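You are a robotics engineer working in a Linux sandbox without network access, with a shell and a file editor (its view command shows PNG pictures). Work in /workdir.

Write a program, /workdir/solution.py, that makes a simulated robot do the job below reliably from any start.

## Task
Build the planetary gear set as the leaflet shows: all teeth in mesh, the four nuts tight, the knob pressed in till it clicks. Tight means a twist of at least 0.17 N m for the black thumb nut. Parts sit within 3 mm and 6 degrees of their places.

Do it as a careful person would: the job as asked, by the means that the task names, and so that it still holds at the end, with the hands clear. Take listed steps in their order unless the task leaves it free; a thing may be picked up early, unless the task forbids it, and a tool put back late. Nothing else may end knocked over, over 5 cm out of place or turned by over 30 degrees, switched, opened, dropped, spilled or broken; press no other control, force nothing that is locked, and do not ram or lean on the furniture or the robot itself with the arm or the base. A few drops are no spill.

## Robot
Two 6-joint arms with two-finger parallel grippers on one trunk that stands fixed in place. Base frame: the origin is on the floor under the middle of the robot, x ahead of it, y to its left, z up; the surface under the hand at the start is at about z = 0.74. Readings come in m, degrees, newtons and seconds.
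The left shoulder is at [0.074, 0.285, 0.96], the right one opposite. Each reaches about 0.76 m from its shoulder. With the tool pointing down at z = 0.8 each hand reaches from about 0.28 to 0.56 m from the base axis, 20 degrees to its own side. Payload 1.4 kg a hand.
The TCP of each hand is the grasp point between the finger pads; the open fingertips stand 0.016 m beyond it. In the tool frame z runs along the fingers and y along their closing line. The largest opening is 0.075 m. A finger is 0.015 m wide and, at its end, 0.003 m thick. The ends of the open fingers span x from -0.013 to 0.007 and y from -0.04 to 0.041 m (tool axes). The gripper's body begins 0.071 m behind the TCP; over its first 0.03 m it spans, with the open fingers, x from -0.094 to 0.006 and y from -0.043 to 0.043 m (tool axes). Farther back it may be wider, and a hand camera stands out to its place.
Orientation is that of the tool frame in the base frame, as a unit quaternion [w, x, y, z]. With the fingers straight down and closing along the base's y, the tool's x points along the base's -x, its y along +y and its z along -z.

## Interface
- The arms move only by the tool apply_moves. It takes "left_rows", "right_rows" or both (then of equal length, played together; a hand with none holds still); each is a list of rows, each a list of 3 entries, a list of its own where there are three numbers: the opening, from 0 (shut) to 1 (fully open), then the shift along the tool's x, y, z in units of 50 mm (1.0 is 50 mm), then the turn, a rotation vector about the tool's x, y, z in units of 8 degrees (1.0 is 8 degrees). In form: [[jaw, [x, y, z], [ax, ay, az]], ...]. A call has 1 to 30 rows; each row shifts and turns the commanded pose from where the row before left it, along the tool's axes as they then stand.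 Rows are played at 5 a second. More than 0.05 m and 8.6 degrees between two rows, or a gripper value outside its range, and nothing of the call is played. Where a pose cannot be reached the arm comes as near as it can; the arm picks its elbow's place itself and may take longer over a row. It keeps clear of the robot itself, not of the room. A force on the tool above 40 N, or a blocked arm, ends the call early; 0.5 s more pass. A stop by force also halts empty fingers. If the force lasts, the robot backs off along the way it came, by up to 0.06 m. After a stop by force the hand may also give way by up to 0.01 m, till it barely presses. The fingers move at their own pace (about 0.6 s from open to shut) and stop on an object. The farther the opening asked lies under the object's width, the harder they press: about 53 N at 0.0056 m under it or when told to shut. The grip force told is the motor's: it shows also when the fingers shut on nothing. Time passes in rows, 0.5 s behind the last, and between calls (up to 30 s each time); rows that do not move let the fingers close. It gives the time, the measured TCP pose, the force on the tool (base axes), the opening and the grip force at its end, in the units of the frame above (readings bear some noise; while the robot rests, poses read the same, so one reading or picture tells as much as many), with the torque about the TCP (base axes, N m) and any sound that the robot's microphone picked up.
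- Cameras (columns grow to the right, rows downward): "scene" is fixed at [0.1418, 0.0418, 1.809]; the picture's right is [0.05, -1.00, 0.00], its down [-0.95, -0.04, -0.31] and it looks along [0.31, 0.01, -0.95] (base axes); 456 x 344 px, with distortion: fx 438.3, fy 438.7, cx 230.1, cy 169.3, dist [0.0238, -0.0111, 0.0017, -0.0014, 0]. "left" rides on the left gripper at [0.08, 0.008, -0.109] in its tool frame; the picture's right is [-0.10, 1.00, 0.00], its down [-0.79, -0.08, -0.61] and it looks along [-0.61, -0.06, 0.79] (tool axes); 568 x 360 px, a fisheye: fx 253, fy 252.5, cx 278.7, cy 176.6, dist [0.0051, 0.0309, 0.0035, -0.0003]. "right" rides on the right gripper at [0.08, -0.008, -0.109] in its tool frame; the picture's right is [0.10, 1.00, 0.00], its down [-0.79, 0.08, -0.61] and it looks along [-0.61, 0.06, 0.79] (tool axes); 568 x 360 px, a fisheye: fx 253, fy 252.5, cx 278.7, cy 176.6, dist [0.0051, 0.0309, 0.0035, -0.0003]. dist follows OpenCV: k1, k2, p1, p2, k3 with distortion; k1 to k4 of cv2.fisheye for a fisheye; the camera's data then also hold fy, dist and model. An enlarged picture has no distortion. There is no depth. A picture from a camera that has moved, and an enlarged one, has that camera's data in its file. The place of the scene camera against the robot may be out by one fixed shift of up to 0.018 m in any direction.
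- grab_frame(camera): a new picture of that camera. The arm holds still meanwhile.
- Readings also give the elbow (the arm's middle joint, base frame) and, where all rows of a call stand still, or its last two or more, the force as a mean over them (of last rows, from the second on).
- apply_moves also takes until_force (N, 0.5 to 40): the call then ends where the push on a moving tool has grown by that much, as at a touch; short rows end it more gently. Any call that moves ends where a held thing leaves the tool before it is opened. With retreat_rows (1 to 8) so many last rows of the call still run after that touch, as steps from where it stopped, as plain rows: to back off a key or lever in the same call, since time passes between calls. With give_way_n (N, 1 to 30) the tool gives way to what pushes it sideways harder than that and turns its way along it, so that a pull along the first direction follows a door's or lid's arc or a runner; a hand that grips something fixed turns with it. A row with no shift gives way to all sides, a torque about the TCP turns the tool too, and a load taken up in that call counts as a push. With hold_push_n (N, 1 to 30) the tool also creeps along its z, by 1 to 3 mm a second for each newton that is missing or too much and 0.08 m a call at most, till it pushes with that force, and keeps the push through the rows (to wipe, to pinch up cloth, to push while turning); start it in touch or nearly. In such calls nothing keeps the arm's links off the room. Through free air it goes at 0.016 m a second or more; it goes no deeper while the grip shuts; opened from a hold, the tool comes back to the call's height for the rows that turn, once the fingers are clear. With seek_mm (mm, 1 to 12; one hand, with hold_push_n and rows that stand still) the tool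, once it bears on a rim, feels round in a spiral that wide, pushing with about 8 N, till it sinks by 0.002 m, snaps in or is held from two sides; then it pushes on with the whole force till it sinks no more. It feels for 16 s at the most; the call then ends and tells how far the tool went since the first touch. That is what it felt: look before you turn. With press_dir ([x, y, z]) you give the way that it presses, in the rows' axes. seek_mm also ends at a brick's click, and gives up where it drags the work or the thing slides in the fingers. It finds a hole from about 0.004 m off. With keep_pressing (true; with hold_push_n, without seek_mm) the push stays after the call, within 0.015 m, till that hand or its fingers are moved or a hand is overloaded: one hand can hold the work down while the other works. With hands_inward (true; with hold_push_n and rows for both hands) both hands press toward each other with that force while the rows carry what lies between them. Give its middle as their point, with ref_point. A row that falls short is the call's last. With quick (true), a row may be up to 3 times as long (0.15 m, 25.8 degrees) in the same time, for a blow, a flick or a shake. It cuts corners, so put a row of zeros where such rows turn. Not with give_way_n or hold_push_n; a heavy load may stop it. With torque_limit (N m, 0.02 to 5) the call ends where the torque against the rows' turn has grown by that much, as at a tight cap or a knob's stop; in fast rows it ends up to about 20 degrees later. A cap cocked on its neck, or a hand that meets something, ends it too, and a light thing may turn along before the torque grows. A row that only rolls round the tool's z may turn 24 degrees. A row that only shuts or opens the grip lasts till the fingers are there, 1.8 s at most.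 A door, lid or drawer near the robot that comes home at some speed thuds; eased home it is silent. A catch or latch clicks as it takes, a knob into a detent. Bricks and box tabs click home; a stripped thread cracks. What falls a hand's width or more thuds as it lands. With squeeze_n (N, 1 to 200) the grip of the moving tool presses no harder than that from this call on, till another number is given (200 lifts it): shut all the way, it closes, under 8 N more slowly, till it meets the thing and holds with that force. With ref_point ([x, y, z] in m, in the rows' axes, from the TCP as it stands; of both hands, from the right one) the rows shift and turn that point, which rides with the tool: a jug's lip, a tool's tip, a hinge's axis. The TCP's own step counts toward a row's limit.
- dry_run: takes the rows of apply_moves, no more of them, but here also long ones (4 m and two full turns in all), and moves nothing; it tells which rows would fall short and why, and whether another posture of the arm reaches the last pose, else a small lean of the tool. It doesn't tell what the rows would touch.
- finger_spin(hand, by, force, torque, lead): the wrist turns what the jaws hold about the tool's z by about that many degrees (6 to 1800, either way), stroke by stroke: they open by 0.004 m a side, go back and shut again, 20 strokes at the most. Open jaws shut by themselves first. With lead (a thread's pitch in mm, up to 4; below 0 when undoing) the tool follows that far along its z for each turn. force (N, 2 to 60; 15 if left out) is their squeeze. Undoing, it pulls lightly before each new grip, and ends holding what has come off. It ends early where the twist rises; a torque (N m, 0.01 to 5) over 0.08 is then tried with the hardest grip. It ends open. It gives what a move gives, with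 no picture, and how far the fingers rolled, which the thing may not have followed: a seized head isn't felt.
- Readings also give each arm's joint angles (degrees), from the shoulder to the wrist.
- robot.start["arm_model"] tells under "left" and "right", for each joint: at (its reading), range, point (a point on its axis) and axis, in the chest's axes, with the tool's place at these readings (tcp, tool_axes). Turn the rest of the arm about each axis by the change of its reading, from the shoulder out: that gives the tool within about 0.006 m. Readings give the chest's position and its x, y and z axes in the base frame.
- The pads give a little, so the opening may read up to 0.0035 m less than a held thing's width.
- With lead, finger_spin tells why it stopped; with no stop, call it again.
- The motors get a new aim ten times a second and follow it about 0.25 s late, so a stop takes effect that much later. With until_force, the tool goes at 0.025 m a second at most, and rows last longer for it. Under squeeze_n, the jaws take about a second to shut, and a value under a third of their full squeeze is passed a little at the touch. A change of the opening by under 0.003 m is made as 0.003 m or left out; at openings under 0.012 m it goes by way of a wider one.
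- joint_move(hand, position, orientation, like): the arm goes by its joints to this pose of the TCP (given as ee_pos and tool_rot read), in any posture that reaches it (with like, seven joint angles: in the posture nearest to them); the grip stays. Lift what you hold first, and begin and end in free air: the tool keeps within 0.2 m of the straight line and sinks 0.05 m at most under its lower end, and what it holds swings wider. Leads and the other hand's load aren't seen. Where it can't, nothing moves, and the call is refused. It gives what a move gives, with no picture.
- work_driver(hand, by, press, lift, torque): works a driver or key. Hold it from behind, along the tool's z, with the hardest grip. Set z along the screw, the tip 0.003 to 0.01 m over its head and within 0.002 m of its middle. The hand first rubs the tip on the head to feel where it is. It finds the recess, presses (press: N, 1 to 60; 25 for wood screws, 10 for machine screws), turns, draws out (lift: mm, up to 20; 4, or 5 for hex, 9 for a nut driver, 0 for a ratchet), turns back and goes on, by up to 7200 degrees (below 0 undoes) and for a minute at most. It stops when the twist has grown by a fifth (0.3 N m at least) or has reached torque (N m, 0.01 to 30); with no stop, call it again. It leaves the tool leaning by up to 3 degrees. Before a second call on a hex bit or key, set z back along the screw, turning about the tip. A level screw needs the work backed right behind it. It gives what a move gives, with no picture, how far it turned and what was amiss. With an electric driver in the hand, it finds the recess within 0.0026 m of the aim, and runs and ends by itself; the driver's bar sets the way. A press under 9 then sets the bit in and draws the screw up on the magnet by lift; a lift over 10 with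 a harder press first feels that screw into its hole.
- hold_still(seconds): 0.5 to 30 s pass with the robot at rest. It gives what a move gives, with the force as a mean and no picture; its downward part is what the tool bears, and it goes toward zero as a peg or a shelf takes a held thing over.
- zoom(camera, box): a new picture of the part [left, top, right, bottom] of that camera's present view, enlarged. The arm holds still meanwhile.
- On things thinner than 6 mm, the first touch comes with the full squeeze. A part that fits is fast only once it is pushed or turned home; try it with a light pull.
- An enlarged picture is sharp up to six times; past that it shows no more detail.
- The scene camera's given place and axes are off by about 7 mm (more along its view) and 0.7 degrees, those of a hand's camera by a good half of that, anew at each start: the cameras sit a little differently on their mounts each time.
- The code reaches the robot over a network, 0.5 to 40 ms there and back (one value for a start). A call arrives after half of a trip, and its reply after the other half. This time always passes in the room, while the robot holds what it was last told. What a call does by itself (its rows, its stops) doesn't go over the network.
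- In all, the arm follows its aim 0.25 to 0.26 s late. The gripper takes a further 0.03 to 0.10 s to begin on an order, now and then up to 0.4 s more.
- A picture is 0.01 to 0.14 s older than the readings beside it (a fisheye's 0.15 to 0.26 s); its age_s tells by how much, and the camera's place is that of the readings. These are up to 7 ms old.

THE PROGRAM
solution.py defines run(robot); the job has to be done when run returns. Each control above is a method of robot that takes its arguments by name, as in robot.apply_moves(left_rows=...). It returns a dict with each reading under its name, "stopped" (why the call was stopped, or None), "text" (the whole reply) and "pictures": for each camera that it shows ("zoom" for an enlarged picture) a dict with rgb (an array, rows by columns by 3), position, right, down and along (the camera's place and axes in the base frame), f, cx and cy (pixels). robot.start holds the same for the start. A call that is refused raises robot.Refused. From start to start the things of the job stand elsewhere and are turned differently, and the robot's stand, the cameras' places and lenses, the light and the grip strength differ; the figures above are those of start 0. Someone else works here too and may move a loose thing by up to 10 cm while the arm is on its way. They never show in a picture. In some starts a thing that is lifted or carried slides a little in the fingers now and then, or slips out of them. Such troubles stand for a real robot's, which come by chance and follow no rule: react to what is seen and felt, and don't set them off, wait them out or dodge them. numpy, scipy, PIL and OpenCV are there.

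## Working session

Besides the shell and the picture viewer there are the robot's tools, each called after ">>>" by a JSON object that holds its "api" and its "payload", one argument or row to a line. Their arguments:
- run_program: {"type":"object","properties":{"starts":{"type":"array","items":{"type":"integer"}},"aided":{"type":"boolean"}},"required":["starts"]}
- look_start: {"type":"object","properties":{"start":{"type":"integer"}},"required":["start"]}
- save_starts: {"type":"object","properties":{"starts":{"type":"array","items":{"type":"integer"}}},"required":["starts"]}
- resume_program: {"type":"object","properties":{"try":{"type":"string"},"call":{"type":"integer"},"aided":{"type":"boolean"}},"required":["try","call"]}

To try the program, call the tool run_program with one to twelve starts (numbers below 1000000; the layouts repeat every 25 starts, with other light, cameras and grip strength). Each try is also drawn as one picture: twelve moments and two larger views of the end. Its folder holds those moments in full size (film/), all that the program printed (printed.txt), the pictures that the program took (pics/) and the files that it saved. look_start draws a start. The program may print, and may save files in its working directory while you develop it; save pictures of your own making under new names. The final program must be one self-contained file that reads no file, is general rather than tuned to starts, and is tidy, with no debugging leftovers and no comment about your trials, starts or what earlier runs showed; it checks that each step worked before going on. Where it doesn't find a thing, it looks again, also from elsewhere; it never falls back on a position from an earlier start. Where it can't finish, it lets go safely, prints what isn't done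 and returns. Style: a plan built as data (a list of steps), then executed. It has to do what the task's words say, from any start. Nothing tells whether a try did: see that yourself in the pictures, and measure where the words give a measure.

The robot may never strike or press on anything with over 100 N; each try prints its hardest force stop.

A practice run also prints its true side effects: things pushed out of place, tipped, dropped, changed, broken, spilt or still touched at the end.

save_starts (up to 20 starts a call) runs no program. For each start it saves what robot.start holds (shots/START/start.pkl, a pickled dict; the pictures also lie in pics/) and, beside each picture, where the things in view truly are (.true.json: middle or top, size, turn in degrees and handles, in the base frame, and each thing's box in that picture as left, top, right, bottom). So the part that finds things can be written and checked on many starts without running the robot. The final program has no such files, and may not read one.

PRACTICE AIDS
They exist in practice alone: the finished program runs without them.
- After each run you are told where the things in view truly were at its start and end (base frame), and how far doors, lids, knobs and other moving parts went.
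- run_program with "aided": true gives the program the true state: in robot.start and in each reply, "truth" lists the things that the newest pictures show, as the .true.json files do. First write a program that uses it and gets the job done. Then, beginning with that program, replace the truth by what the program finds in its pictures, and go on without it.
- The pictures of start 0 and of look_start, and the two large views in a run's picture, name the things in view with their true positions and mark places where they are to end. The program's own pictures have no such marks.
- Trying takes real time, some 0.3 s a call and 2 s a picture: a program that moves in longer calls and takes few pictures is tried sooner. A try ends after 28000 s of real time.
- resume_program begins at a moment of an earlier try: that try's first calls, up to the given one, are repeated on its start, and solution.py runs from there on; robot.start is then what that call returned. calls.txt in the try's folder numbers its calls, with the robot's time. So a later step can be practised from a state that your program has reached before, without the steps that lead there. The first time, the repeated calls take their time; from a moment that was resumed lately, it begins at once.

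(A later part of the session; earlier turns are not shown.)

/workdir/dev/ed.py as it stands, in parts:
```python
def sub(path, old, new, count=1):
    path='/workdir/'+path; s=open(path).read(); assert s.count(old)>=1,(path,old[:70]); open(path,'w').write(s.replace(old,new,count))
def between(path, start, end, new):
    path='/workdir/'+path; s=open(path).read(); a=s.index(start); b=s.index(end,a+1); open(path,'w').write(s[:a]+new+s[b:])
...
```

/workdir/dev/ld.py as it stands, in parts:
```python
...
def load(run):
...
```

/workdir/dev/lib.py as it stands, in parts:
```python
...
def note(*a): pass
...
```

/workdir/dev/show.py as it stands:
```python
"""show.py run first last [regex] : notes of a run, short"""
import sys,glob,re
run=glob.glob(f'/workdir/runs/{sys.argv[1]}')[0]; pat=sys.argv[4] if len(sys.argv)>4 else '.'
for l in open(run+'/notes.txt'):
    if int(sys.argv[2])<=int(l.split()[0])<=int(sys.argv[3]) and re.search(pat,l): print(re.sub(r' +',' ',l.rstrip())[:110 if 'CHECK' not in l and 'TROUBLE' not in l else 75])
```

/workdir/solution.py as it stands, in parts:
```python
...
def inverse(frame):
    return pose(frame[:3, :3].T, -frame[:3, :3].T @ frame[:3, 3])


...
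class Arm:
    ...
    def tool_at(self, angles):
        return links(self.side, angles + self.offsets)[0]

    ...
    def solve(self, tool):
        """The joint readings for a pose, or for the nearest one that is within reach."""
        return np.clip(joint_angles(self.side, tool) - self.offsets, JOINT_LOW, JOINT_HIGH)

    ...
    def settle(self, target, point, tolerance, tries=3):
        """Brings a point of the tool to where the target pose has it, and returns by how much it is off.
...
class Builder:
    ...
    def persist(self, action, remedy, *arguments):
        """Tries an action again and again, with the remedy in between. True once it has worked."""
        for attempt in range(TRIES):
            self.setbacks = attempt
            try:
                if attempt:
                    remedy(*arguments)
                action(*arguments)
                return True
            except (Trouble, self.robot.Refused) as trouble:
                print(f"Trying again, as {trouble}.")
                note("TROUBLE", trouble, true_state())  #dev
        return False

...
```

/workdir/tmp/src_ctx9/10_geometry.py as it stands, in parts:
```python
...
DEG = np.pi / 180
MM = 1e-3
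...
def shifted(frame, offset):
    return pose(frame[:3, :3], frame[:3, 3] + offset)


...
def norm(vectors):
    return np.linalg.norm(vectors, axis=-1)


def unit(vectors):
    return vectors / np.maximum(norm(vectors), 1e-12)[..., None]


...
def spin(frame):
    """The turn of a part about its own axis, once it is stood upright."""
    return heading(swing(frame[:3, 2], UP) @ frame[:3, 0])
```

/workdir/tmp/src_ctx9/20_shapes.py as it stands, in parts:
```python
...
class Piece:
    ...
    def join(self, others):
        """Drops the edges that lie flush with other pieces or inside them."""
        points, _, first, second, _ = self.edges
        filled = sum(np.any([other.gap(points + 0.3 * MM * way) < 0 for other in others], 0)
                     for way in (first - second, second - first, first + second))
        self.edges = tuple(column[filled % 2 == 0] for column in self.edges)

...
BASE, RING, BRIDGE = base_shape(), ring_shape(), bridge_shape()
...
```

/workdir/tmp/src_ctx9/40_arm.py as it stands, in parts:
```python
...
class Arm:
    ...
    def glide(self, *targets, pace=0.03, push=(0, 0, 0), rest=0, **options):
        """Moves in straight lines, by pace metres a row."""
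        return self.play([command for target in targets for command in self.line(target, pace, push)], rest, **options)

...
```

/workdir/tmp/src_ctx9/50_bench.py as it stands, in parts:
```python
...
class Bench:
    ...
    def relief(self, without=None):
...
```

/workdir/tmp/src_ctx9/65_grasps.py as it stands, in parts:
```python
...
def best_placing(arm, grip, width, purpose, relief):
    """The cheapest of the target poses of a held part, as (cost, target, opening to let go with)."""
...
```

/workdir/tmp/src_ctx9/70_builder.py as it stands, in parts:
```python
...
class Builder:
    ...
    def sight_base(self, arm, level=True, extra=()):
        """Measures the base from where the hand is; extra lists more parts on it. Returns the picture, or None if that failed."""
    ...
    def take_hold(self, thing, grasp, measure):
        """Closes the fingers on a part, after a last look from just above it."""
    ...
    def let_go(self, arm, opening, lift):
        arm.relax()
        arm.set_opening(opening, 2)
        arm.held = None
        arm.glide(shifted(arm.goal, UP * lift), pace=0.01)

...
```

```bash
cd /workdir && python - <<'E'
import pickle,numpy as np
log=pickle.load(open('/workdir/runs/036_start66/log.pkl','rb'))
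for i in range(921,929):
    n,a,r=log[i][:3]
    rows=a.get('left_rows')
    print(i,n,len(rows), np.round(np.sum([x[1] for x in rows],0)*50,1), np.round(np.sum([x[2] for x in rows],0)*8,1), r['left_joint angles'], r['left_contact_force'], r['left_torque'])
    print('   ', [l[:150] for l in r['text'].splitlines() if not l.startswith(('left_','right_','chest','t:'))][:4])
E
```

```text
921 apply_moves 17 [3.4 0.6 2.2] [5.4 1.3 8.8] [41.5, 6.7, 0.0, 133.6, 10.8, 77.1, -17.6] [-1.1, 1.2, 5.3] [-0.02, 0.01, 0.01]
    ["left joints allow a turn about the tool's z of: [100.0, -140.0]"]
922 apply_moves 17 [-1.8 -0.6 -2.9] [-5.5 -1.3 -8.8] [42.9, 5.4, 0.0, 135.6, 7.8, 81.6, -7.2] [-0.1, 1.0, 5.0] [0.0, 0.01, 0.0]
    ["left joints allow a turn about the tool's z of: [110.0, -130.0]"]
923 apply_moves 2 [-23.5   3.   -6.7] [ 2.8 -2.4  5. ] [41.8, 5.4, 0.0, 133.3, 11.4, 79.0, -12.5] [-1.8, -0.2, -0.6] [0.01, -0.02, -0.02]
    ["left joints allow a turn about the tool's z of: [110.0, -140.0]"]
924 apply_moves 21 [ 8.5 -0.8  5.5] [ 0.2  1.1 -0.2] [41.9, 5.6, 0.0, 132.3, 11.8, 79.2, -12.7] [-1.5, 1.0, 4.9] [0.05, 0.03, 0.04]
    ["left joints allow a turn about the tool's z of: [110.0, -140.0]"]
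925 apply_moves 21 [ 4.1 -0.8  1.6] [ 0.1  0.6 -0.2] [41.8, 5.6, 0.0, 132.4, 11.8, 79.2, -12.4] [-1.8, 1.0, 6.6] [0.07, 0.05, 0.02]
    ["left joints allow a turn about the tool's z of: [110.0, -140.0]"]
926 apply_moves 10 [5.6 0.7 9.5] [ 0. -0. -0.] [41.8, 6.9, 0.0, 133.2, 6.0, 78.0, -12.4] [-0.4, -0.4, 7.4] [0.04, 0.09, 0.0]
    ["left joints allow a turn about the tool's z of: [110.0, -140.0]"]
927 apply_moves 11 [ -0.   -2.1 -16.8] [-0.1  1.1 -0.2] [41.7, 6.5, 0.0, 133.4, 9.4, 78.2, -12.9] [1.1, -1.8, -1.1] [-0.11, -0.06, -0.05]
    ["left joints allow a turn about the tool's z of: [110.0, -140.0]"]
928 apply_moves 5 [12.1 -0.7 10.1] [ 0.4  1.6 -0.3] [41.7, 7.1, 0.0, 134.0, 8.2, 78.1, -12.9] [0.7, -1.9, 0.7] [-0.1, -0.04, 0.01]
    ["left joints allow a turn about the tool's z of: [110.0, -140.0]"]
```

```bash
cd /workdir && python - <<'E'
import glob,re,numpy as np
for f in sorted(glob.glob('runs/03[346]_start*/notes.txt')):
    out=[]
    for l in open(f):
        m=re.search(r'sink \S+ turn \S+ at (\S+) \[([^\]]*)\]',l)
        if m:
            v=np.array(m.group(2).split(),float)
            if np.hypot(*v[:2])>4: out.append((l.split()[0],round(float(m.group(1))),round(np.hypot(*v[:2]),1)))
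    if out: print(f.split('/')[1],out[:14])
E
cat exp/e4.py; cat tmp/t11.py
```

```text
033_start35 [('464', 27, np.float64(4.2)), ('467', 27, np.float64(4.4))]
036_start66 [('926', 48, np.float64(24.6)), ('927', 43, np.float64(8.2)), ('928', 39, np.float64(7.6)), ('929', 36, np.float64(7.7)), ('930', 35, np.float64(7.9)), ('931', 35, np.float64(9.3)), ('932', 35, np.float64(8.7)), ('933', 35, np.float64(8.6)), ('934', 35, np.float64(10.5)), ('935', 35, np.float64(9.7)), ('936', 34, np.float64(9.4)), ('937', 35, np.float64(10.3))]
RESUME = None
MIDWAY = False
LAST = 16
SKIP_TIGHTEN = False
def experiment(robot):
    if SKIP_TIGHTEN: Builder.tighten = lambda self, step: None
    b = restore(*RESUME) if RESUME else Builder(robot)
    plan = [s for s in PLAN[:LAST + 1] if s not in b.bench.built or s.finish and b.bench.built[s][2, 3] > (s.home + 0.1) * MM]
    if MIDWAY:
        for arm in b.arms:
            arm.take(robot.start); arm.rebase(); arm.opening = arm.width
            arm.robot.apply_moves(**{arm.side + "_rows": [[min(1, arm.width / .075), [0, 0, 0], [0, 0, 0]]]})
            arm.get_in_step()
        b.in_doubt = True
        b.recover(plan[0])
    left = b.build(plan)
    print("left", [s.shape.name for s in left])
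import pickle,glob,numpy as np
for run in sorted(glob.glob('/workdir/runs/03[346]_start*')):
    log=pickle.load(open(run+'/log.pkl','rb')); L=[l.split() for l in open(run+'/notes.txt')]
    end=int(next(l[0] for l in L if l[1]=='CHECKPOINT'))
    def things(rng):
        out={}
        for i in rng:
            seen={}
            for t in log[i][2].get('truth') or []: seen.setdefault(t['name'],[]).append(t)
            for k,v in seen.items():
                if len(v)>=len(out.get(k,[])): out[k]=v
        return out
    a,b=things(range(0,52)),things(range(end-22,end))
    mv=[[],[]]
    for k in a:
        if k in b and 'base' not in k:
            for t in a[k]:
                d=min(np.linalg.norm(np.array(t['centre'])-u['centre']) for u in b[k]); mv[t['centre'][1]<a['gear base'][0]['centre'][1]].append(d*1000)
    ys=[(i,t['centre'][1],t['yaw']) for i in range(end) for t in log[i][2].get('truth') or [] if t['name']=='gear base']
    first=next(y for y in ys if abs(y[1]-ys[0][1])>0.001 or y[2]!=ys[0][2])
    print(run[-2:],int(run[-2:])%25,'y %.0f dy %.0f yaw %.0f turn %.0f'%(ys[0][1]*1000,(first[1]-ys[0][1])*1000,(ys[0][2]+45)%90-45,(first[2]-ys[0][2]+180)%360-180),'left',np.sort(mv[0]).round()[::-1].astype(int),'right',np.sort(mv[1]).round()[::-1][:8].astype(int))
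```

```bash
cd /workdir && cat > tmp/e1.py <<'E'
import sys; sys.path.insert(0,'dev')
from ed import *
between(B, '        arm, end = grasp.arm, best_placing(grasp.arm, grasp.grip, grasp.hold.width * MM, grasp.purpose, bench.relief(BASE))[1]\n', '        self.stand += 1\n        self.let_go(arm, grasp.opening, 0.05)',
'''        arm = grasp.arm
        end = best_placing(arm, grasp.grip, grasp.hold.width * MM, grasp.purpose, bench.relief(BASE))[1][:3, 3] - 0.032 * unit(way)
        self.take_hold(stud, grasp, measure)
        arm.held = None
        for goal in np.linspace(bench.base[:3, 3], end, int(norm(end - bench.base[:3, 3]) / 0.03) + 2)[1:]:
            start, stride = arm.tool, np.clip(goal - bench.base[:3, 3], -0.04, 0.04) * [1, 1, 0]
            free = arm.glide(shifted(arm.goal, stride), pace=0.01, push=4.5 * unit(way), rest=1)
            bench.base = shifted(bench.base, (arm.tool - start)[:3, 3] * [1, 1, 0])
            self.sight_base(arm)
            note("  drawn", (bench.base[:3, 3] - goal) / MM, spin(bench.base) / DEG, arm.force, arm.width / MM)  #dev
            if not free or arm.width < 4 * MM:
                break
''')
E
cat dev/ed.py
```

```text
def sub(path, old, new, count=1):
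    path='/workdir/'+path; s=open(path).read(); assert s.count(old)>=1,(path,old[:70]); open(path,'w').write(s.replace(old,new,count))
def between(path, start, end, new):
    path='/workdir/'+path; s=open(path).read(); a=s.index(start); b=s.index(end,a+1); open(path,'w').write(s[:a]+new+s[b:])
V,B,G,N,A,M='src/30_vision.py','src/70_builder.py','src/65_grasps.py','src/50_bench.py','src/40_arm.py','src/60_moves.py'
```

```bash
cd /workdir && cat >> tmp/e1.py <<'E'
sub(B,'as much of the way as the arm can follow."""','as much of the way as the arm can follow, and keeps it on its line by sight."""')
sub(B,'-y if x < 0.025 else np.clip(-y, -0.015, 0.015), 0]','-y if x < 0.025 else 0, 0]')
sub(B,'''            arm.settle(seat @ above @ inverse(arm.held.frame), arm.held.frame[:3, 3], 1 * MM)
''','''            target = seat @ above @ inverse(arm.held.frame)
            if norm((arm.tool_at(arm.solve(target)) - target)[:3, 3]) > 3 * MM:
                break
            arm.settle(target, arm.held.frame[:3, 3], 1 * MM)
''')
sub(B,'''    def hand_for(self''','''    def is_astray(self, arm, seat):
        return norm((arm.tool @ arm.held.frame - seat)[:2, 3]) > 6 * MM

    def hand_for(self''')
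sub(B,'''            if not turn:
                aim = shifted(seat''','''            if self.is_astray(arm, seat):
                return False
            if not turn:
                aim = shifted(seat''')
sub(B,'''wiggles):
                    break
            else:
                return False
''','''wiggles):
                    break
                if self.is_astray(arm, seat):
                    return False
            else:
                return False
''')
E
python tmp/e1.py && sed -i 's/^LAST = .*/LAST = -1/' exp/e4.py && python dev/build.py dev exp/e4.py && python -m py_compile solution.py; grep -n "is_astray" src/70_builder.py
```

```text
497:    def is_astray(self, arm, seat):
513:            if self.is_astray(arm, seat):
544:                if self.is_astray(arm, seat):
```

>>> {"api": "run_program", "payload": {
  "starts": [70,43,30,45,51,60],
  "aided": true
}}

```text
start 70: the program ran to its end; ended at 331 s after 153 calls; force stops 0; side effects: none; picture: runs/037_start70/film.png
truly, at the start (base frame, m): gear base middle [0.523, 0.089, 0.769], turned -88.0 degrees; ring gear middle [0.472, 0.508, 0.754], turned -122.0 degrees; sun gear middle [0.404, 0.224, 0.756], turned 128.0 degrees; cross bridge middle [0.55, 0.337, 0.751], turned 168.0 degrees; brass bushing middle [0.535, -0.09, 0.759], turned -119.0 degrees; planet gear middle [0.595, -0.054, 0.757], turned -3.0 degrees; brass bushing middle [0.495, -0.022, 0.759], turned 54.0 degrees; planet gear middle [0.548, -0.218, 0.758], turned 8.0 degrees; brass bushing middle [0.544, -0.174, 0.759], turned -41.0 degrees; planet gear middle [0.439, -0.226, 0.758], turned 70.0 degrees; brass bushing middle [0.448, -0.281, 0.759], turned -127.0 degrees; planet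 gear middle [0.533, -0.285, 0.758], turned -47.0 degrees; black thumb nut middle [0.452, -0.044, 0.753], turned -155.0 degrees; black thumb nut middle [0.467, -0.154, 0.753], turned 71.0 degrees; black thumb nut middle [0.467, -0.092, 0.753], turned -77.0 degrees; black thumb nut middle [0.42, -0.345, 0.751], turned 1.0 degrees
truly, at the end (base frame, m): gear base middle [0.306, -0.006, 0.769], turned -52.0 degrees; ring gear middle [0.472, 0.508, 0.754], turned -122.0 degrees; sun gear middle [0.404, 0.224, 0.756], turned 128.0 degrees; cross bridge middle [0.55, 0.337, 0.751], turned 168.0 degrees; brass bushing middle [0.538, -0.095, 0.759], turned -118.0 degrees; planet gear middle [0.599, -0.058, 0.757], turned -1.0 degrees; brass bushing middle [0.498, -0.027, 0.759], turned 54.0 degrees; planet gear middle [0.551, -0.222, 0.758], turned 8.0 degrees; brass bushing middle [0.547, -0.179, 0.759], turned -40.0 degrees; planet gear middle [0.442, -0.231, 0.758], turned 70.0 degrees; brass bushing middle [0.451, -0.286, 0.759], turned -126.0 degrees; planet gear middle [0.536, -0.29, 0.758], turned -46.0 degrees; black thumb nut middle [0.455, -0.049, 0.753], turned -154.0 degrees; black thumb nut middle [0.47, -0.159, 0.753], turned 71.0 degrees; black thumb nut middle [0.47, -0.097, 0.753], turned -76.0 degrees; black thumb nut middle [0.42, -0.345, 0.751], turned 1.0 degrees
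left []
calls 154 wall 497 cpu 112

start 43: the program ran to its end; ended at 320 s after 147 calls; force stops 0; side effects: none; picture: runs/037_start43/film.png
truly, at the start (base frame, m): gear base middle [0.551, 0.039, 0.769], turned 4.0 degrees; ring gear middle [0.423, 0.403, 0.754], turned 3.0 degrees; sun gear middle [0.451, 0.174, 0.758], turned -98.0 degrees; cross bridge middle [0.571, 0.249, 0.751], turned 50.0 degrees; brass bushing middle [0.518, -0.367, 0.759], turned -59.0 degrees; planet gear middle [0.555, -0.112, 0.758], turned -90.0 degrees; brass bushing middle [0.584, -0.063, 0.753], turned 138.0 degrees; planet gear middle [0.581, -0.178, 0.758], turned -119.0 degrees; brass bushing middle [0.497, -0.149, 0.759], turned 68.0 degrees; planet gear middle [0.555, -0.256, 0.758], turned -68.0 degrees; brass bushing middle [0.507, -0.096, 0.759], turned -117.0 degrees; planet gear middle [0.595, -0.347, 0.757], turned 136.0 degrees; black thumb nut middle [0.471, -0.109, 0.753], turned -163.0 degrees; black thumb nut middle [0.507, -0.318, 0.753], turned 153.0 degrees; black thumb nut middle [0.433, -0.256, 0.753], turned -90.0 degrees; black thumb nut middle [0.463, -0.332, 0.753], turned 1.0 degrees
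truly, at the end (base frame, m): gear base middle [0.309, 0.009, 0.769], turned 39.0 degrees; ring gear middle [0.423, 0.403, 0.754], turned 3.0 degrees; sun gear middle [0.45, 0.175, 0.758], turned -103.0 degrees; cross bridge middle [0.571, 0.249, 0.751], turned 50.0 degrees; brass bushing middle [0.518, -0.367, 0.759], turned -59.0 degrees; planet gear middle [0.555, -0.112, 0.758], turned -90.0 degrees; brass bushing middle [0.584, -0.063, 0.753], turned 138.0 degrees; planet gear middle [0.581, -0.178, 0.758], turned -119.0 degrees; planet gear middle [0.555, -0.256, 0.758], turned -68.0 degrees; brass bushing middle [0.507, -0.096, 0.759], turned -117.0 degrees; planet gear middle [0.595, -0.347, 0.757], turned 136.0 degrees; black thumb nut middle [0.471, -0.109, 0.753], turned -163.0 degrees; black thumb nut middle [0.507, -0.318, 0.753], turned 153.0 degrees; black thumb nut middle [0.433, -0.256, 0.753], turned -90.0 degrees; black thumb nut middle [0.463, -0.332, 0.753], turned 1.0 degrees; drive knob middle [0.437, 0.262, 0.758], turned -108.0 degrees
left []
calls 148 wall 503 cpu 114

start 30: the program ran to its end; ended at 289 s after 130 calls; force stops 0; side effects: none; picture: runs/037_start30/film.png
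truly, at the start (base frame, m): gear base middle [0.5, 0.0, 0.769], turned -90.0 degrees; ring gear middle [0.52, 0.386, 0.754], turned -69.0 degrees; sun gear middle [0.449, 0.131, 0.758], turned -129.0 degrees; cross bridge middle [0.535, 0.2, 0.751], turned -92.0 degrees; brass bushing middle [0.481, -0.221, 0.759], turned 21.0 degrees; planet gear middle [0.582, -0.126, 0.758], turned -138.0 degrees; brass bushing middle [0.428, -0.136, 0.759], turned -77.0 degrees; planet gear middle [0.578, -0.19, 0.758], turned 175.0 degrees; brass bushing middle [0.516, -0.098, 0.746], turned 178.0 degrees; planet gear middle [0.555, -0.306, 0.758], turned -68.0 degrees; brass bushing middle [0.489, -0.256, 0.759], turned 35.0 degrees; planet gear middle [0.547, -0.405, 0.758], turned 55.0 degrees; black thumb nut middle [0.441, -0.231, 0.753], turned 111.0 degrees; black thumb nut middle [0.488, -0.439, 0.751], turned -166.0 degrees; black thumb nut middle [0.443, -0.332, 0.753], turned -5.0 degrees; black thumb nut middle [0.406, -0.429, 0.748], turned -171.0 degrees
truly, at the end (base frame, m): gear base middle [0.291, 0.003, 0.769], turned -45.0 degrees; ring gear middle [0.52, 0.386, 0.754], turned -69.0 degrees; sun gear middle [0.445, 0.136, 0.758], turned -145.0 degrees; cross bridge middle [0.535, 0.2, 0.751], turned -92.0 degrees; planet gear middle [0.582, -0.126, 0.758], turned -138.0 degrees; brass bushing middle [0.428, -0.136, 0.759], turned -77.0 degrees; planet gear middle [0.578, -0.19, 0.758], turned 175.0 degrees; brass bushing middle [0.516, -0.098, 0.746], turned 178.0 degrees; planet gear middle [0.555, -0.306, 0.758], turned -68.0 degrees; planet gear middle [0.547, -0.405, 0.758], turned 55.0 degrees; black thumb nut middle [0.441, -0.231, 0.753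], turned 111.0 degrees; black thumb nut middle [0.488, -0.439, 0.751], turned -166.0 degrees; black thumb nut middle [0.443, -0.332, 0.753], turned -5.0 degrees; black thumb nut middle [0.406, -0.429, 0.748], turned -171.0 degrees; drive knob middle [0.44, 0.249, 0.775], turned -92.0 degrees; ring gear board middle [0.496, 0.277, 0.748], turned -92.0 degrees
left []
calls 131 wall 460 cpu 94

start 45: the program ran to its end; ended at 319 s after 150 calls; force stops 0; side effects: none; picture: runs/037_start45/film.png
truly, at the start (base frame, m): gear base middle [0.523, 0.09, 0.769], turned -88.0 degrees; ring gear middle [0.472, 0.508, 0.754], turned -122.0 degrees; sun gear middle [0.404, 0.225, 0.756], turned 128.0 degrees; cross bridge middle [0.55, 0.337, 0.751], turned 168.0 degrees; brass bushing middle [0.535, -0.09, 0.759], turned -119.0 degrees; planet gear middle [0.595, -0.054, 0.757], turned -3.0 degrees; brass bushing middle [0.495, -0.022, 0.759], turned 54.0 degrees; planet gear middle [0.548, -0.218, 0.758], turned 8.0 degrees; brass bushing middle [0.544, -0.174, 0.759], turned -41.0 degrees; planet gear middle [0.439, -0.226, 0.758], turned 70.0 degrees; brass bushing middle [0.448, -0.281, 0.759], turned -127.0 degrees; planet gear middle [0.533, -0.285, 0.758], turned -47.0 degrees; black thumb nut middle [0.452, -0.044, 0.753], turned -155.0 degrees; black thumb nut middle [0.467, -0.154, 0.753], turned 71.0 degrees; black thumb nut middle [0.467, -0.092, 0.753], turned -77.0 degrees; black thumb nut middle [0.421, -0.345, 0.751], turned 1.0 degrees
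truly, at the end (base frame, m): gear base middle [0.31, -0.004, 0.769], turned -85.0 degrees; ring gear middle [0.472, 0.508, 0.754], turned -122.0 degrees; sun gear middle [0.404, 0.225, 0.756], turned 128.0 degrees; cross bridge middle [0.55, 0.337, 0.751], turned 168.0 degrees; brass bushing middle [0.535, -0.095, 0.759], turned -117.0 degrees; planet gear middle [0.595, -0.058, 0.757], turned 1.0 degrees; brass bushing middle [0.494, -0.028, 0.759], turned 55.0 degrees; planet gear middle [0.551, -0.223, 0.758], turned 9.0 degrees; brass bushing middle [0.546, -0.179, 0.759], turned -39.0 degrees; planet gear middle [0.442, -0.233, 0.758], turned 71.0 degrees; brass bushing middle [0.452, -0.288, 0.759], turned -126.0 degrees; planet gear middle [0.537, -0.29, 0.758], turned -46.0 degrees; black thumb nut middle [0.452, -0.051, 0.753], turned -154.0 degrees; black thumb nut middle [0.469, -0.161, 0.753], turned 72.0 degrees; black thumb nut middle [0.468, -0.099, 0.753], turned -76.0 degrees; black thumb nut middle [0.421, -0.345, 0.751], turned 1.0 degrees
left []
calls 151 wall 490 cpu 111

start 51: the program ran to its end; ended at 315 s after 150 calls; force stops 0; side effects: none; picture: runs/037_start51/film.png
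truly, at the start (base frame, m): gear base middle [0.525, 0.148, 0.769], turned 57.0 degrees; ring gear middle [0.502, 0.564, 0.754], turned 79.0 degrees; sun gear middle [0.456, 0.337, 0.758], turned 1.0 degrees; cross bridge middle [0.507, 0.421, 0.751], turned -9.0 degrees; brass bushing middle [0.475, -0.085, 0.759], turned -56.0 degrees; planet gear middle [0.596, -0.013, 0.757], turned -91.0 degrees; brass bushing middle [0.505, 0.019, 0.759], turned 22.0 degrees; planet gear middle [0.527, -0.085, 0.758], turned 100.0 degrees; brass bushing middle [0.523, -0.037, 0.759], turned -112.0 degrees; planet gear middle [0.533, -0.226, 0.758], turned 22.0 degrees; brass bushing middle [0.547, -0.278, 0.753], turned 10.0 degrees; planet gear middle [0.441, -0.21, 0.758], turned -137.0 degrees; black thumb nut middle [0.597, -0.23, 0.75], turned 156.0 degrees; black thumb nut middle [0.449, -0.05, 0.753], turned 93.0 degrees; black thumb nut middle [0.418, -0.279, 0.75], turned -159.0 degrees; black thumb nut middle [0.459, -0.144, 0.753], turned 96.0 degrees
truly, at the end (base frame, m): gear base middle [0.301, 0.028, 0.769], turned 20.0 degrees; ring gear middle [0.502, 0.564, 0.754], turned 79.0 degrees; sun gear middle [0.456, 0.337, 0.758], turned 1.0 degrees; cross bridge middle [0.507, 0.421, 0.751], turned -9.0 degrees; brass bushing middle [0.481, -0.104, 0.759], turned -53.0 degrees; planet gear middle [0.601, -0.023, 0.756], turned -79.0 degrees; brass bushing middle [0.505, 0.001, 0.759], turned 25.0 degrees; planet gear middle [0.533, -0.101, 0.758], turned 103.0 degrees; brass bushing middle [0.526, -0.054, 0.759], turned -109.0 degrees; planet gear middle [0.547, -0.242, 0.758], turned 26.0 degrees; planet gear middle [0.454, -0.231, 0.758], turned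 -134.0 degrees; black thumb nut middle [0.611, -0.236, 0.75], turned 163.0 degrees; black thumb nut middle [0.453, -0.071, 0.753], turned 97.0 degrees; black thumb nut middle [0.425, -0.298, 0.754], turned -170.0 degrees; black thumb nut middle [0.469, -0.164, 0.753], turned 99.0 degrees; drive knob middle [0.333, 0.387, 0.752], turned 31.0 degrees
left []
calls 151 wall 527 cpu 109

start 60: the program ran to its end; ended at 318 s after 148 calls; force stops 0; side effects: none; picture: runs/037_start60/film.png
truly, at the start (base frame, m): gear base middle [0.585, 0.05, 0.769], turned -90.0 degrees; ring gear middle [0.542, 0.428, 0.754], turned 11.0 degrees; sun gear middle [0.499, 0.201, 0.758], turned 73.0 degrees; cross bridge middle [0.595, 0.253, 0.751], turned -100.0 degrees; brass bushing middle [0.57, -0.128, 0.759], turned 26.0 degrees; planet gear middle [0.602, -0.066, 0.757], turned 148.0 degrees; brass bushing middle [0.512, -0.244, 0.759], turned 145.0 degrees; planet gear middle [0.624, -0.201, 0.758], turned -94.0 degrees; brass bushing middle [0.481, -0.232, 0.759], turned -73.0 degrees; planet gear middle [0.493, -0.137, 0.758], turned -139.0 degrees; brass bushing middle [0.532, -0.087, 0.759], turned 87.0 degrees; planet gear middle [0.645, -0.373, 0.756], turned 82.0 degrees; black thumb nut middle [0.473, -0.298, 0.753], turned -118.0 degrees; black thumb nut middle [0.488, -0.05, 0.751], turned 171.0 degrees; black thumb nut middle [0.538, -0.292, 0.753], turned 81.0 degrees; black thumb nut middle [0.511, -0.377, 0.75], turned 117.0 degrees
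truly, at the end (base frame, m): gear base middle [0.305, -0.002, 0.769], turned -165.0 degrees; ring gear middle [0.542, 0.428, 0.754], turned 11.0 degrees; sun gear middle [0.499, 0.201, 0.758], turned 73.0 degrees; cross bridge middle [0.595, 0.253, 0.751], turned -100.0 degrees; brass bushing middle [0.57, -0.128, 0.759], turned 26.0 degrees; planet gear middle [0.6, -0.077, 0.758], turned -170.0 degrees; brass bushing middle [0.512, -0.245, 0.759], turned 146.0 degrees; planet gear middle [0.624, -0.201, 0.758], turned -93.0 degrees; brass bushing middle [0.481, -0.233, 0.759], turned -73.0 degrees; planet gear middle [0.493, -0.137, 0.758], turned -139.0 degrees; brass bushing middle [0.531, -0.087, 0.759], turned 87.0 degrees; planet gear middle [0.646, -0.373, 0.756], turned 82.0 degrees; black thumb nut middle [0.473, -0.299, 0.753], turned -118.0 degrees; black thumb nut middle [0.323, -0.083, 0.751], turned -165.0 degrees; black thumb nut middle [0.538, -0.292, 0.753], turned 81.0 degrees; black thumb nut middle [0.511, -0.378, 0.75], turned 118.0 degrees
left []
calls 149 wall 500 cpu 113
```

```bash
cd /workdir && for s in 51 70 60; do echo $s; grep -E "drawn|pulled|TROUBLE" runs/037_start$s/notes.txt | cut -c1-120; done; python - <<'E'
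import pickle,numpy as np
log=pickle.load(open('/workdir/runs/037_start51/log.pkl','rb'))
last=None
for i,l in enumerate(log):
    for t in l[2].get('truth') or []:
        if t['name']=='gear base':
            v=(tuple(np.round(t['centre'][:2],3)),t['yaw'])
            if v!=last: print(i,[float(x) for x in v[0]],v[1]); last=v
E
```

```text
51
59   drawn [7.3 -1.0 0.1] -32.51 [5.4 0.7 -3.4] 7.60
61   drawn [0.8 0.7 0.0] -32.32 [5.5 1.0 -3.6] 7.60
63   drawn [-4.0 0.7 -0.0] -32.11 [5.6 -1.5 -2.7] 7.60
65   drawn [-2.3 0.8 -0.8] -31.94 [4.2 -0.4 -4.5] 7.60
67   drawn [0.1 -0.8 -0.7] -28.83 [4.6 0.9 -2.9] 7.60
69   drawn [-5.3 -0.3 -0.4] -33.85 [3.5 -0.1 -5.0] 7.30
71   drawn [-5.1 -0.4 -0.4] -37.07 [3.9 0.3 -5.5] 7.10
73   drawn [-3.6 -0.8 -0.4] -41.69 [3.4 -0.7 -5.7] 7.30
81 pulled [297.5 148.3 740.0] -40.87
87   drawn [3.9 0.9 0.9] -38.52 [-1.8 6.4 0.1] 7.30
89   drawn [6.5 -0.2 1.3] -37.41 [0.7 6.6 1.6] 7.30
91   drawn [6.7 -1.0 2.1] -35.00 [0.6 7.1 1.0] 7.30
93   drawn [5.2 -5.4 2.7] -31.64 [0.3 6.2 0.3] 7.30
101 pulled [305.5 25.6 741.6] -69.03
70
59   drawn [5.7 2.3 0.3] 0.98 [5.7 -0.8 -0.7] 7.40
61   drawn [4.2 4.6 -0.1] 0.92 [6.1 -0.5 -1.0] 7.40
63   drawn [-0.4 5.4 -0.5] -2.09 [4.3 -0.1 -0.4] 7.40
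65   drawn [2.5 2.9 -0.6] -4.74 [5.4 -0.1 1.6] 7.40
67   drawn [-2.1 0.5 -0.8] -8.10 [4.9 -1.3 -0.7] 7.40
69   drawn [0.1 -0.1 -1.2] -12.01 [3.4 -0.6 0.0] 7.40
71   drawn [-4.1 1.7 -1.1] -15.25 [2.2 -0.2 -1.1] 7.40
73   drawn [-2.9 1.2 -1.2] -18.70 [2.1 -1.1 -0.7] 7.40
82 pulled [298.0 99.8 739.9] -55.70
89   drawn [-1.0 4.6 0.3] -52.39 [-0.2 5.7 0.7] 7.40
91   drawn [-1.0 1.1 0.3] -47.94 [1.2 5.6 -3.7] 7.80
93   drawn [-0.6 -4.0 0.4] -49.85 [0.6 4.1 0.2] 7.80
95   drawn [-0.6 -0.5 0.4] -50.91 [-0.2 3.7 -0.2] 7.40
105 pulled [301.5 -3.3 741.1] -50.23
60
56   drawn [8.7 -4.0 0.4] -4.80 [6.6 -0.1 -0.1] 7.40
58   drawn [5.0 -11.0 0.1] -2.14 [5.5 -1.6 0.9] 7.40
60   drawn [4.6 -12.5 0.4] -1.41 [6.4 -3.6 2.6] 7.40
62   drawn [-0.8 -8.7 0.7] 0.57 [6.3 -3.6 1.1] 7.40
64   drawn [-1.2 -1.3 0.6] 1.67 [5.2 -3.1 2.1] 7.40
66   drawn [-0.4 3.6 0.8] 4.00 [6.0 -2.0 0.9] 7.40
68   drawn [-0.5 0.9 0.8] 4.97 [6.3 -2.5 -0.5] 7.40
70   drawn [-0.7 -4.0 0.7] 5.61 [5.5 -1.9 -0.3] 7.40
72   drawn [-1.9 -3.4 1.0] 7.68 [5.5 -3.6 1.0] 7.40
74   drawn [0.3 1.1 1.0] 7.75 [6.1 -2.2 0.3] 7.40
83 pulled [300.4 43.2 740.2] 24.95
89   drawn [1.6 1.8 0.6] 21.24 [-0.6 5.6 0.1] 7.40
91   drawn [4.6 -4.2 1.6] 22.31 [-0.2 7.2 -0.2] 7.40
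99 pulled [303.5 -2.0 740.4] 15.19
0 [0.525, 0.148] 57.0
58 [0.506, 0.148] 58.0
60 [0.471, 0.149] 63.0
62 [0.437, 0.15] 64.0
64 [0.41, 0.15] 64.0
66 [0.384, 0.149] 62.0
68 [0.349, 0.15] 57.0
70 [0.321, 0.15] 53.0
72 [0.294, 0.15] 49.0
86 [0.298, 0.124] 38.0
88 [0.302, 0.093] 31.0
90 [0.303, 0.063] 26.0
92 [0.301, 0.028] 20.0
```

View /workdir/runs/037_start51/film.png

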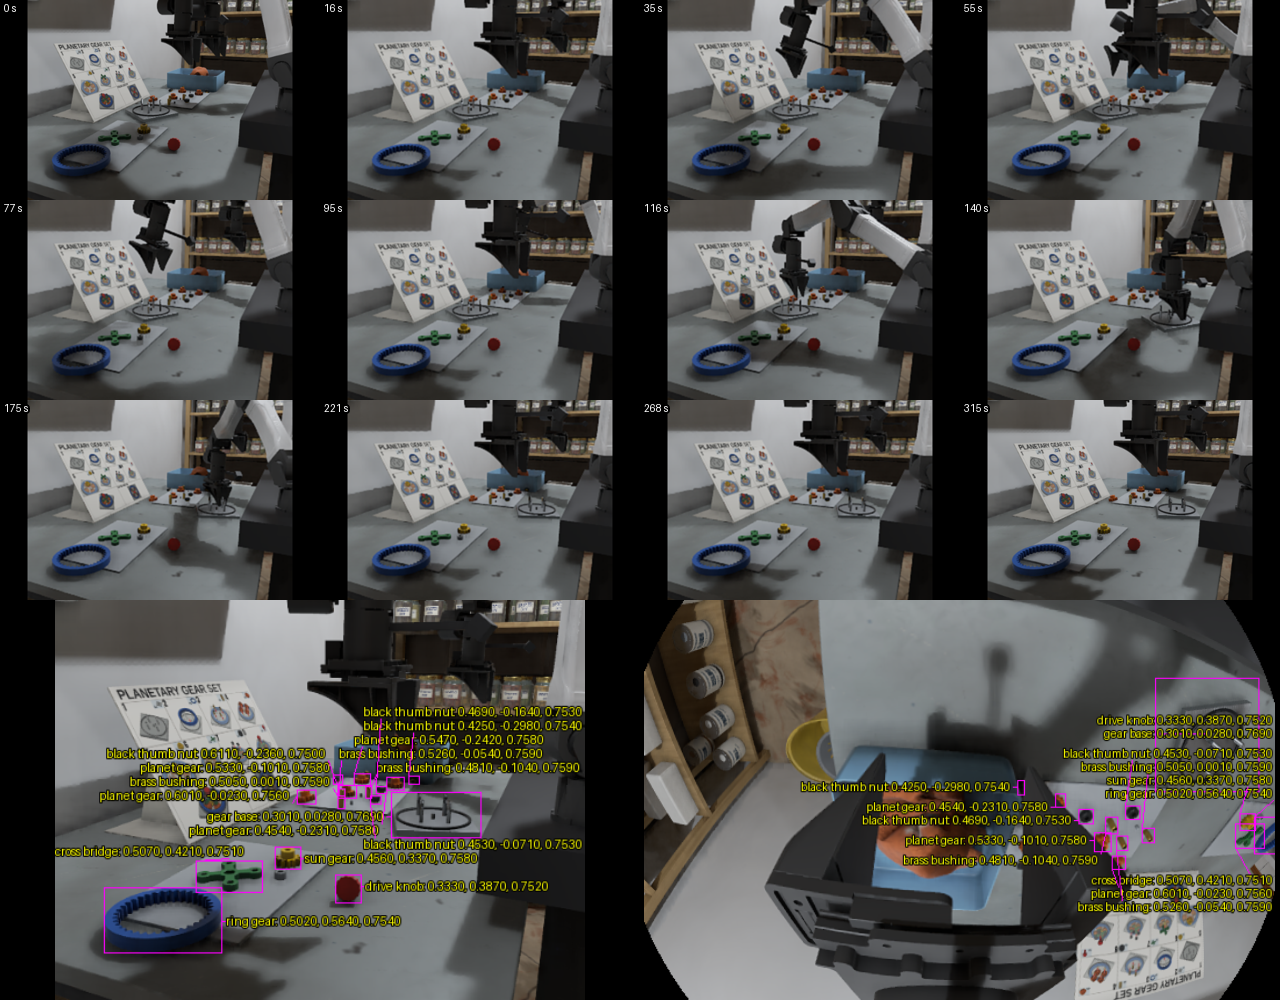

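```bash
cd /workdir && for s in 51 70; do python dev/show.py 037_start$s 57 94 "base|drawn" | cut -c1-110 | head -34; done; python - <<'E'
import pickle,numpy as np
for s in (70,60,43,30,45):
  log=pickle.load(open(f'/workdir/runs/037_start{s}/log.pkl','rb'))
  last=None; out=[]
  for i,l in enumerate(log):
    for t in l[2].get('truth') or []:
        if t['name']=='gear base':
            v=(tuple(np.round(t['centre'][:2],3)),t['yaw'])
            if v!=last: out.append('%d:%.0f,%.0f,%.0f'%(i,v[0][0]*1000,v[0][1]*1000,v[1])); last=v
  print(s,' '.join(out))
E
```

```text
59 base 0.86 [0.4 -0.3 0.6 0.1 0.9 1.0]
59 drawn [7.3 -1.0 0.1] -32.51 [5.4 0.7 -3.4] 7.60
61 base 0.76 [1.0 2.4 0.6 0.1 0.8 0.2]
61 drawn [0.8 0.7 0.0] -32.32 [5.5 1.0 -3.6] 7.60
63 base 0.77 [0.7 -0.5 0.6 0.1 0.7 0.2]
63 drawn [-4.0 0.7 -0.0] -32.11 [5.6 -1.5 -2.7] 7.60
65 base 0.77 [0.6 -0.4 -0.1 0.0 0.8 0.2]
65 drawn [-2.3 0.8 -0.8] -31.94 [4.2 -0.4 -4.5] 7.60
67 base 0.88 [1.4 -2.1 0.0 -0.1 0.6 3.1]
67 drawn [0.1 -0.8 -0.7] -28.83 [4.6 0.9 -2.9] 7.60
69 base 0.89 [1.6 -3.2 0.3 -0.2 0.5 -5.0]
69 drawn [-5.3 -0.3 -0.4] -33.85 [3.5 -0.1 -5.0] 7.30
71 base 0.88 [0.3 -2.3 0.4 -0.1 0.5 -3.2]
71 drawn [-5.1 -0.4 -0.4] -37.07 [3.9 0.3 -5.5] 7.10
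73 base 0.89 [0.3 -3.4 0.4 -0.3 0.6 -4.6]
73 drawn [-3.6 -0.8 -0.4] -41.69 [3.4 -0.7 -5.7] 7.30
79 base 0.80 [0.7 1.9 -0.7 0.2 -0.3 0.2]
81 base 0.77 [1.1 -2.2 0.2 0.3 -0.4 -0.0]
83 base 0.85 [-0.0 0.8 0.2 -0.2 0.1 -0.1]
87 base 0.74 [6.4 -0.2 1.0 -0.2 0.1 2.4]
87 drawn [3.9 0.9 0.9] -38.52 [-1.8 6.4 0.1] 7.30
89 base 0.73 [3.8 -0.4 1.4 -0.3 0.2 1.1]
89 drawn [6.5 -0.2 1.3] -37.41 [0.7 6.6 1.6] 7.30
91 base 0.75 [3.4 -0.8 2.1 -0.3 0.2 2.4]
91 drawn [6.7 -1.0 2.1] -35.00 [0.6 7.1 1.0] 7.30
93 base 0.73 [3.2 -1.3 2.6 -0.3 0.2 3.4]
93 drawn [5.2 -5.4 2.7] -31.64 [0.3 6.2 0.3] 7.30
59 base 0.82 [3.9 2.2 0.6 -0.2 0.5 -0.7]
59 drawn [5.7 2.3 0.3] 0.98 [5.7 -0.8 -0.7] 7.40
61 base 0.80 [4.8 3.9 0.4 -0.3 0.5 -0.1]
61 drawn [4.2 4.6 -0.1] 0.92 [6.1 -0.5 -1.0] 7.40
63 base 0.79 [4.2 3.8 0.3 -0.2 0.6 -3.0]
63 drawn [-0.4 5.4 -0.5] -2.09 [4.3 -0.1 -0.4] 7.40
65 base 0.78 [1.4 3.4 0.5 -0.2 0.5 -2.6]
65 drawn [2.5 2.9 -0.6] -4.74 [5.4 -0.1 1.6] 7.40
67 base 0.77 [1.0 0.5 0.5 -0.1 0.6 -3.4]
67 drawn [-2.1 0.5 -0.8] -8.10 [4.9 -1.3 -0.7] 7.40
69 base 0.77 [0.3 -0.2 0.4 -0.1 0.5 -3.9]
69 drawn [0.1 -0.1 -1.2] -12.01 [3.4 -0.6 0.0] 7.40
71 base 0.76 [-0.2 -1.5 0.8 -0.1 0.5 -3.2]
71 drawn [-4.1 1.7 -1.1] -15.25 [2.2 -0.2 -1.1] 7.40
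73 base 0.75 [0.2 -0.4 0.9 -0.2 0.5 -3.5]
73 drawn [-2.9 1.2 -1.2] -18.70 [2.1 -1.1 -0.7] 7.40
80 base 0.79 [1.2 2.7 -1.0 0.4 0.0 52.3]
82 base 0.76 [1.4 -1.7 0.2 0.3 -0.4 -0.0]
85 base 0.82 [-1.2 4.4 1.3 0.2 0.2 0.5]
89 base 0.78 [-0.8 1.3 1.2 -0.2 0.4 2.8]
89 drawn [-1.0 4.6 0.3] -52.39 [-0.2 5.7 0.7] 7.40
91 base 0.80 [-1.4 2.2 0.9 -0.3 0.4 4.5]
91 drawn [-1.0 1.1 0.3] -47.94 [1.2 5.6 -3.7] 7.80
93 base 0.83 [2.0 0.7 0.6 -0.3 0.4 -1.9]
93 drawn [-0.6 -4.0 0.4] -49.85 [0.6 4.1 0.2] 7.80
70 0:523,89,-88 57:524,90,-88 58:505,94,-82 60:477,97,-72 62:444,98,-63 64:420,96,-56 66:388,95,-54 67:387,95,-54 68:362,94,-55 70:331,97,-56 72:304,97,-57 87:305,97,-57 88:304,78,-53 90:305,48,-49 92:306,17,-52 94:306,-6,-52
60 0:585,50,-90 55:568,43,-96 57:536,35,-109 59:507,33,-119 61:473,36,-132 63:444,43,-137 65:416,48,-139 67:388,45,-143 69:359,40,-148 71:329,40,-154 73:303,44,-156 88:303,26,-159 90:305,-2,-165
43 0:551,39,4 58:531,46,12 60:500,53,26 62:467,52,38 64:446,48,44 66:418,43,49 68:391,38,52 70:363,35,51 72:332,37,50 74:304,38,48 88:306,27,44 90:308,9,39 92:309,9,39
30 0:500,0,-90 59:483,6,-83 61:449,14,-69 63:423,15,-60 65:393,11,-50 66:392,11,-50 67:374,7,-47 69:347,4,-45 71:319,2,-44 73:291,3,-45
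45 0:523,90,-88 58:508,93,-84 60:466,99,-73 62:447,97,-71 64:419,95,-67 66:389,95,-66 68:360,94,-64 70:333,96,-65 72:306,96,-65 87:307,76,-68 89:311,44,-76 91:310,23,-79 93:310,-4,-85
```

```bash
cd /workdir && sed -i 's/^LAST = .*/LAST = 16/' exp/e4.py && cp -r src tmp/src_ctx10 && cat dev/build.py && python dev/build.py final && python -m py_compile solution.py && wc solution.py && grep -nE "#dev|note\(|keep\(|checkpoint|truth|true_|open\(|pickle" solution.py; sed -n 1,30p solution.py; tail -12 solution.py; python -m pyflakes solution.py 2>/dev/null | head; grep -n "#" solution.py | head -40
```

```text
"""build.py final | build.py dev [experiment.py];  lines ending in #dev are left out of the final program"""
import glob,sys
text=''.join(open(f).read() for f in sorted(glob.glob('/workdir/src/*.py')))
if sys.argv[1]!='final':
    for f in sys.argv[2:]: text+='\n\n'+open(f).read()
    text+=open('/workdir/dev/harness.py').read()
else: text=''.join(l for l in text.splitlines(True) if not l.rstrip().endswith('#dev'))
compile(text,'solution.py','exec')
open('/workdir/solution.py','w').write(text.rstrip()+'\n')
  2178  14423 116206 solution.py
1185:            spots = [spot for plan in plans for spot in plan.spots(shape, len(self.built) > 4) if self.in_the_open(spot[1], plan.view.eye)]
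1218:    def in_the_open(self, point, eye):
"""Builds the planetary gear set of the leaflet with two soft arms and their hand cameras.

Every part is found by its colour, measured by fitting a solid model to enlarged
pictures, carried to the base, lined up there by sight and seated by touch.
"""
from contextlib import suppress
from copy import copy
from dataclasses import dataclass, field, replace
from functools import cached_property, lru_cache
from itertools import combinations, compress, product

import cv2
import numpy as np
from scipy.ndimage import maximum_filter1d
from scipy.optimize import least_squares
from scipy.spatial.transform import Rotation

DEG = np.pi / 180
MM = 1e-3
UP = np.array([0.0, 0.0, 1.0])
TABLE, MAT = 0.74, 6 * MM


# ---------------------------------------------------------------- geometry

def rot(vector):
    return cv2.Rodrigues(np.array(vector, float).reshape(3))[0]


def rotvec(matrix):
        """Works through the plan, and returns the steps that are not done."""
        left = list(plan)
        if self.bench.built or self.persist(self.prepare, self.free_hands):
            while left and self.persist(self.do, self.recover, left[0]):
                left.pop(0)
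        self.persist(self.withdraw, self.free_hands)
        return left


def run(robot):
    left = Builder(robot).build(PLAN)
    print("Not done: " + ", ".join(step.shape.name for step in left) if left else "The gear set is built.")
24:# ---------------------------------------------------------------- geometry
122:# ---------------------------------------------------------------- solid models (sizes in mm)
355:# ---------------------------------------------------------------- pictures and model fitting
798:# ---------------------------------------------------------------- the arms
1070:# ---------------------------------------------------------------- what is known of the table
1233:# ---------------------------------------------------------------- getting about
1293:# ---------------------------------------------------------------- choosing a grip
1415:# ---------------------------------------------------------------- the plan
1439:# ---------------------------------------------------------------- the work
1467:    # ---- moving
1494:    # ---- the base, and calibration by it
1623:    # ---- finding parts
1682:    # ---- taking and letting go
1831:    # ---- fitting parts
2013:    # ---- tightening and pressing
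2097:    # ---- the whole job
```

```bash
cd /workdir && python - <<'E'
import sys; sys.path.insert(0,'dev')
from ed import *
sub(B,'except (Trouble, self.robot.Refused) as trouble:','except Exception as trouble:')
sub(B,'"""Tries an action again and again, with the remedy in between. True once it has worked."""','"""Tries an action again and again, whatever went wrong, with the remedy in between. True once it has worked."""')
E
python dev/build.py final && cp solution.py tmp/final_v1.py
```

```text
(no output)
```

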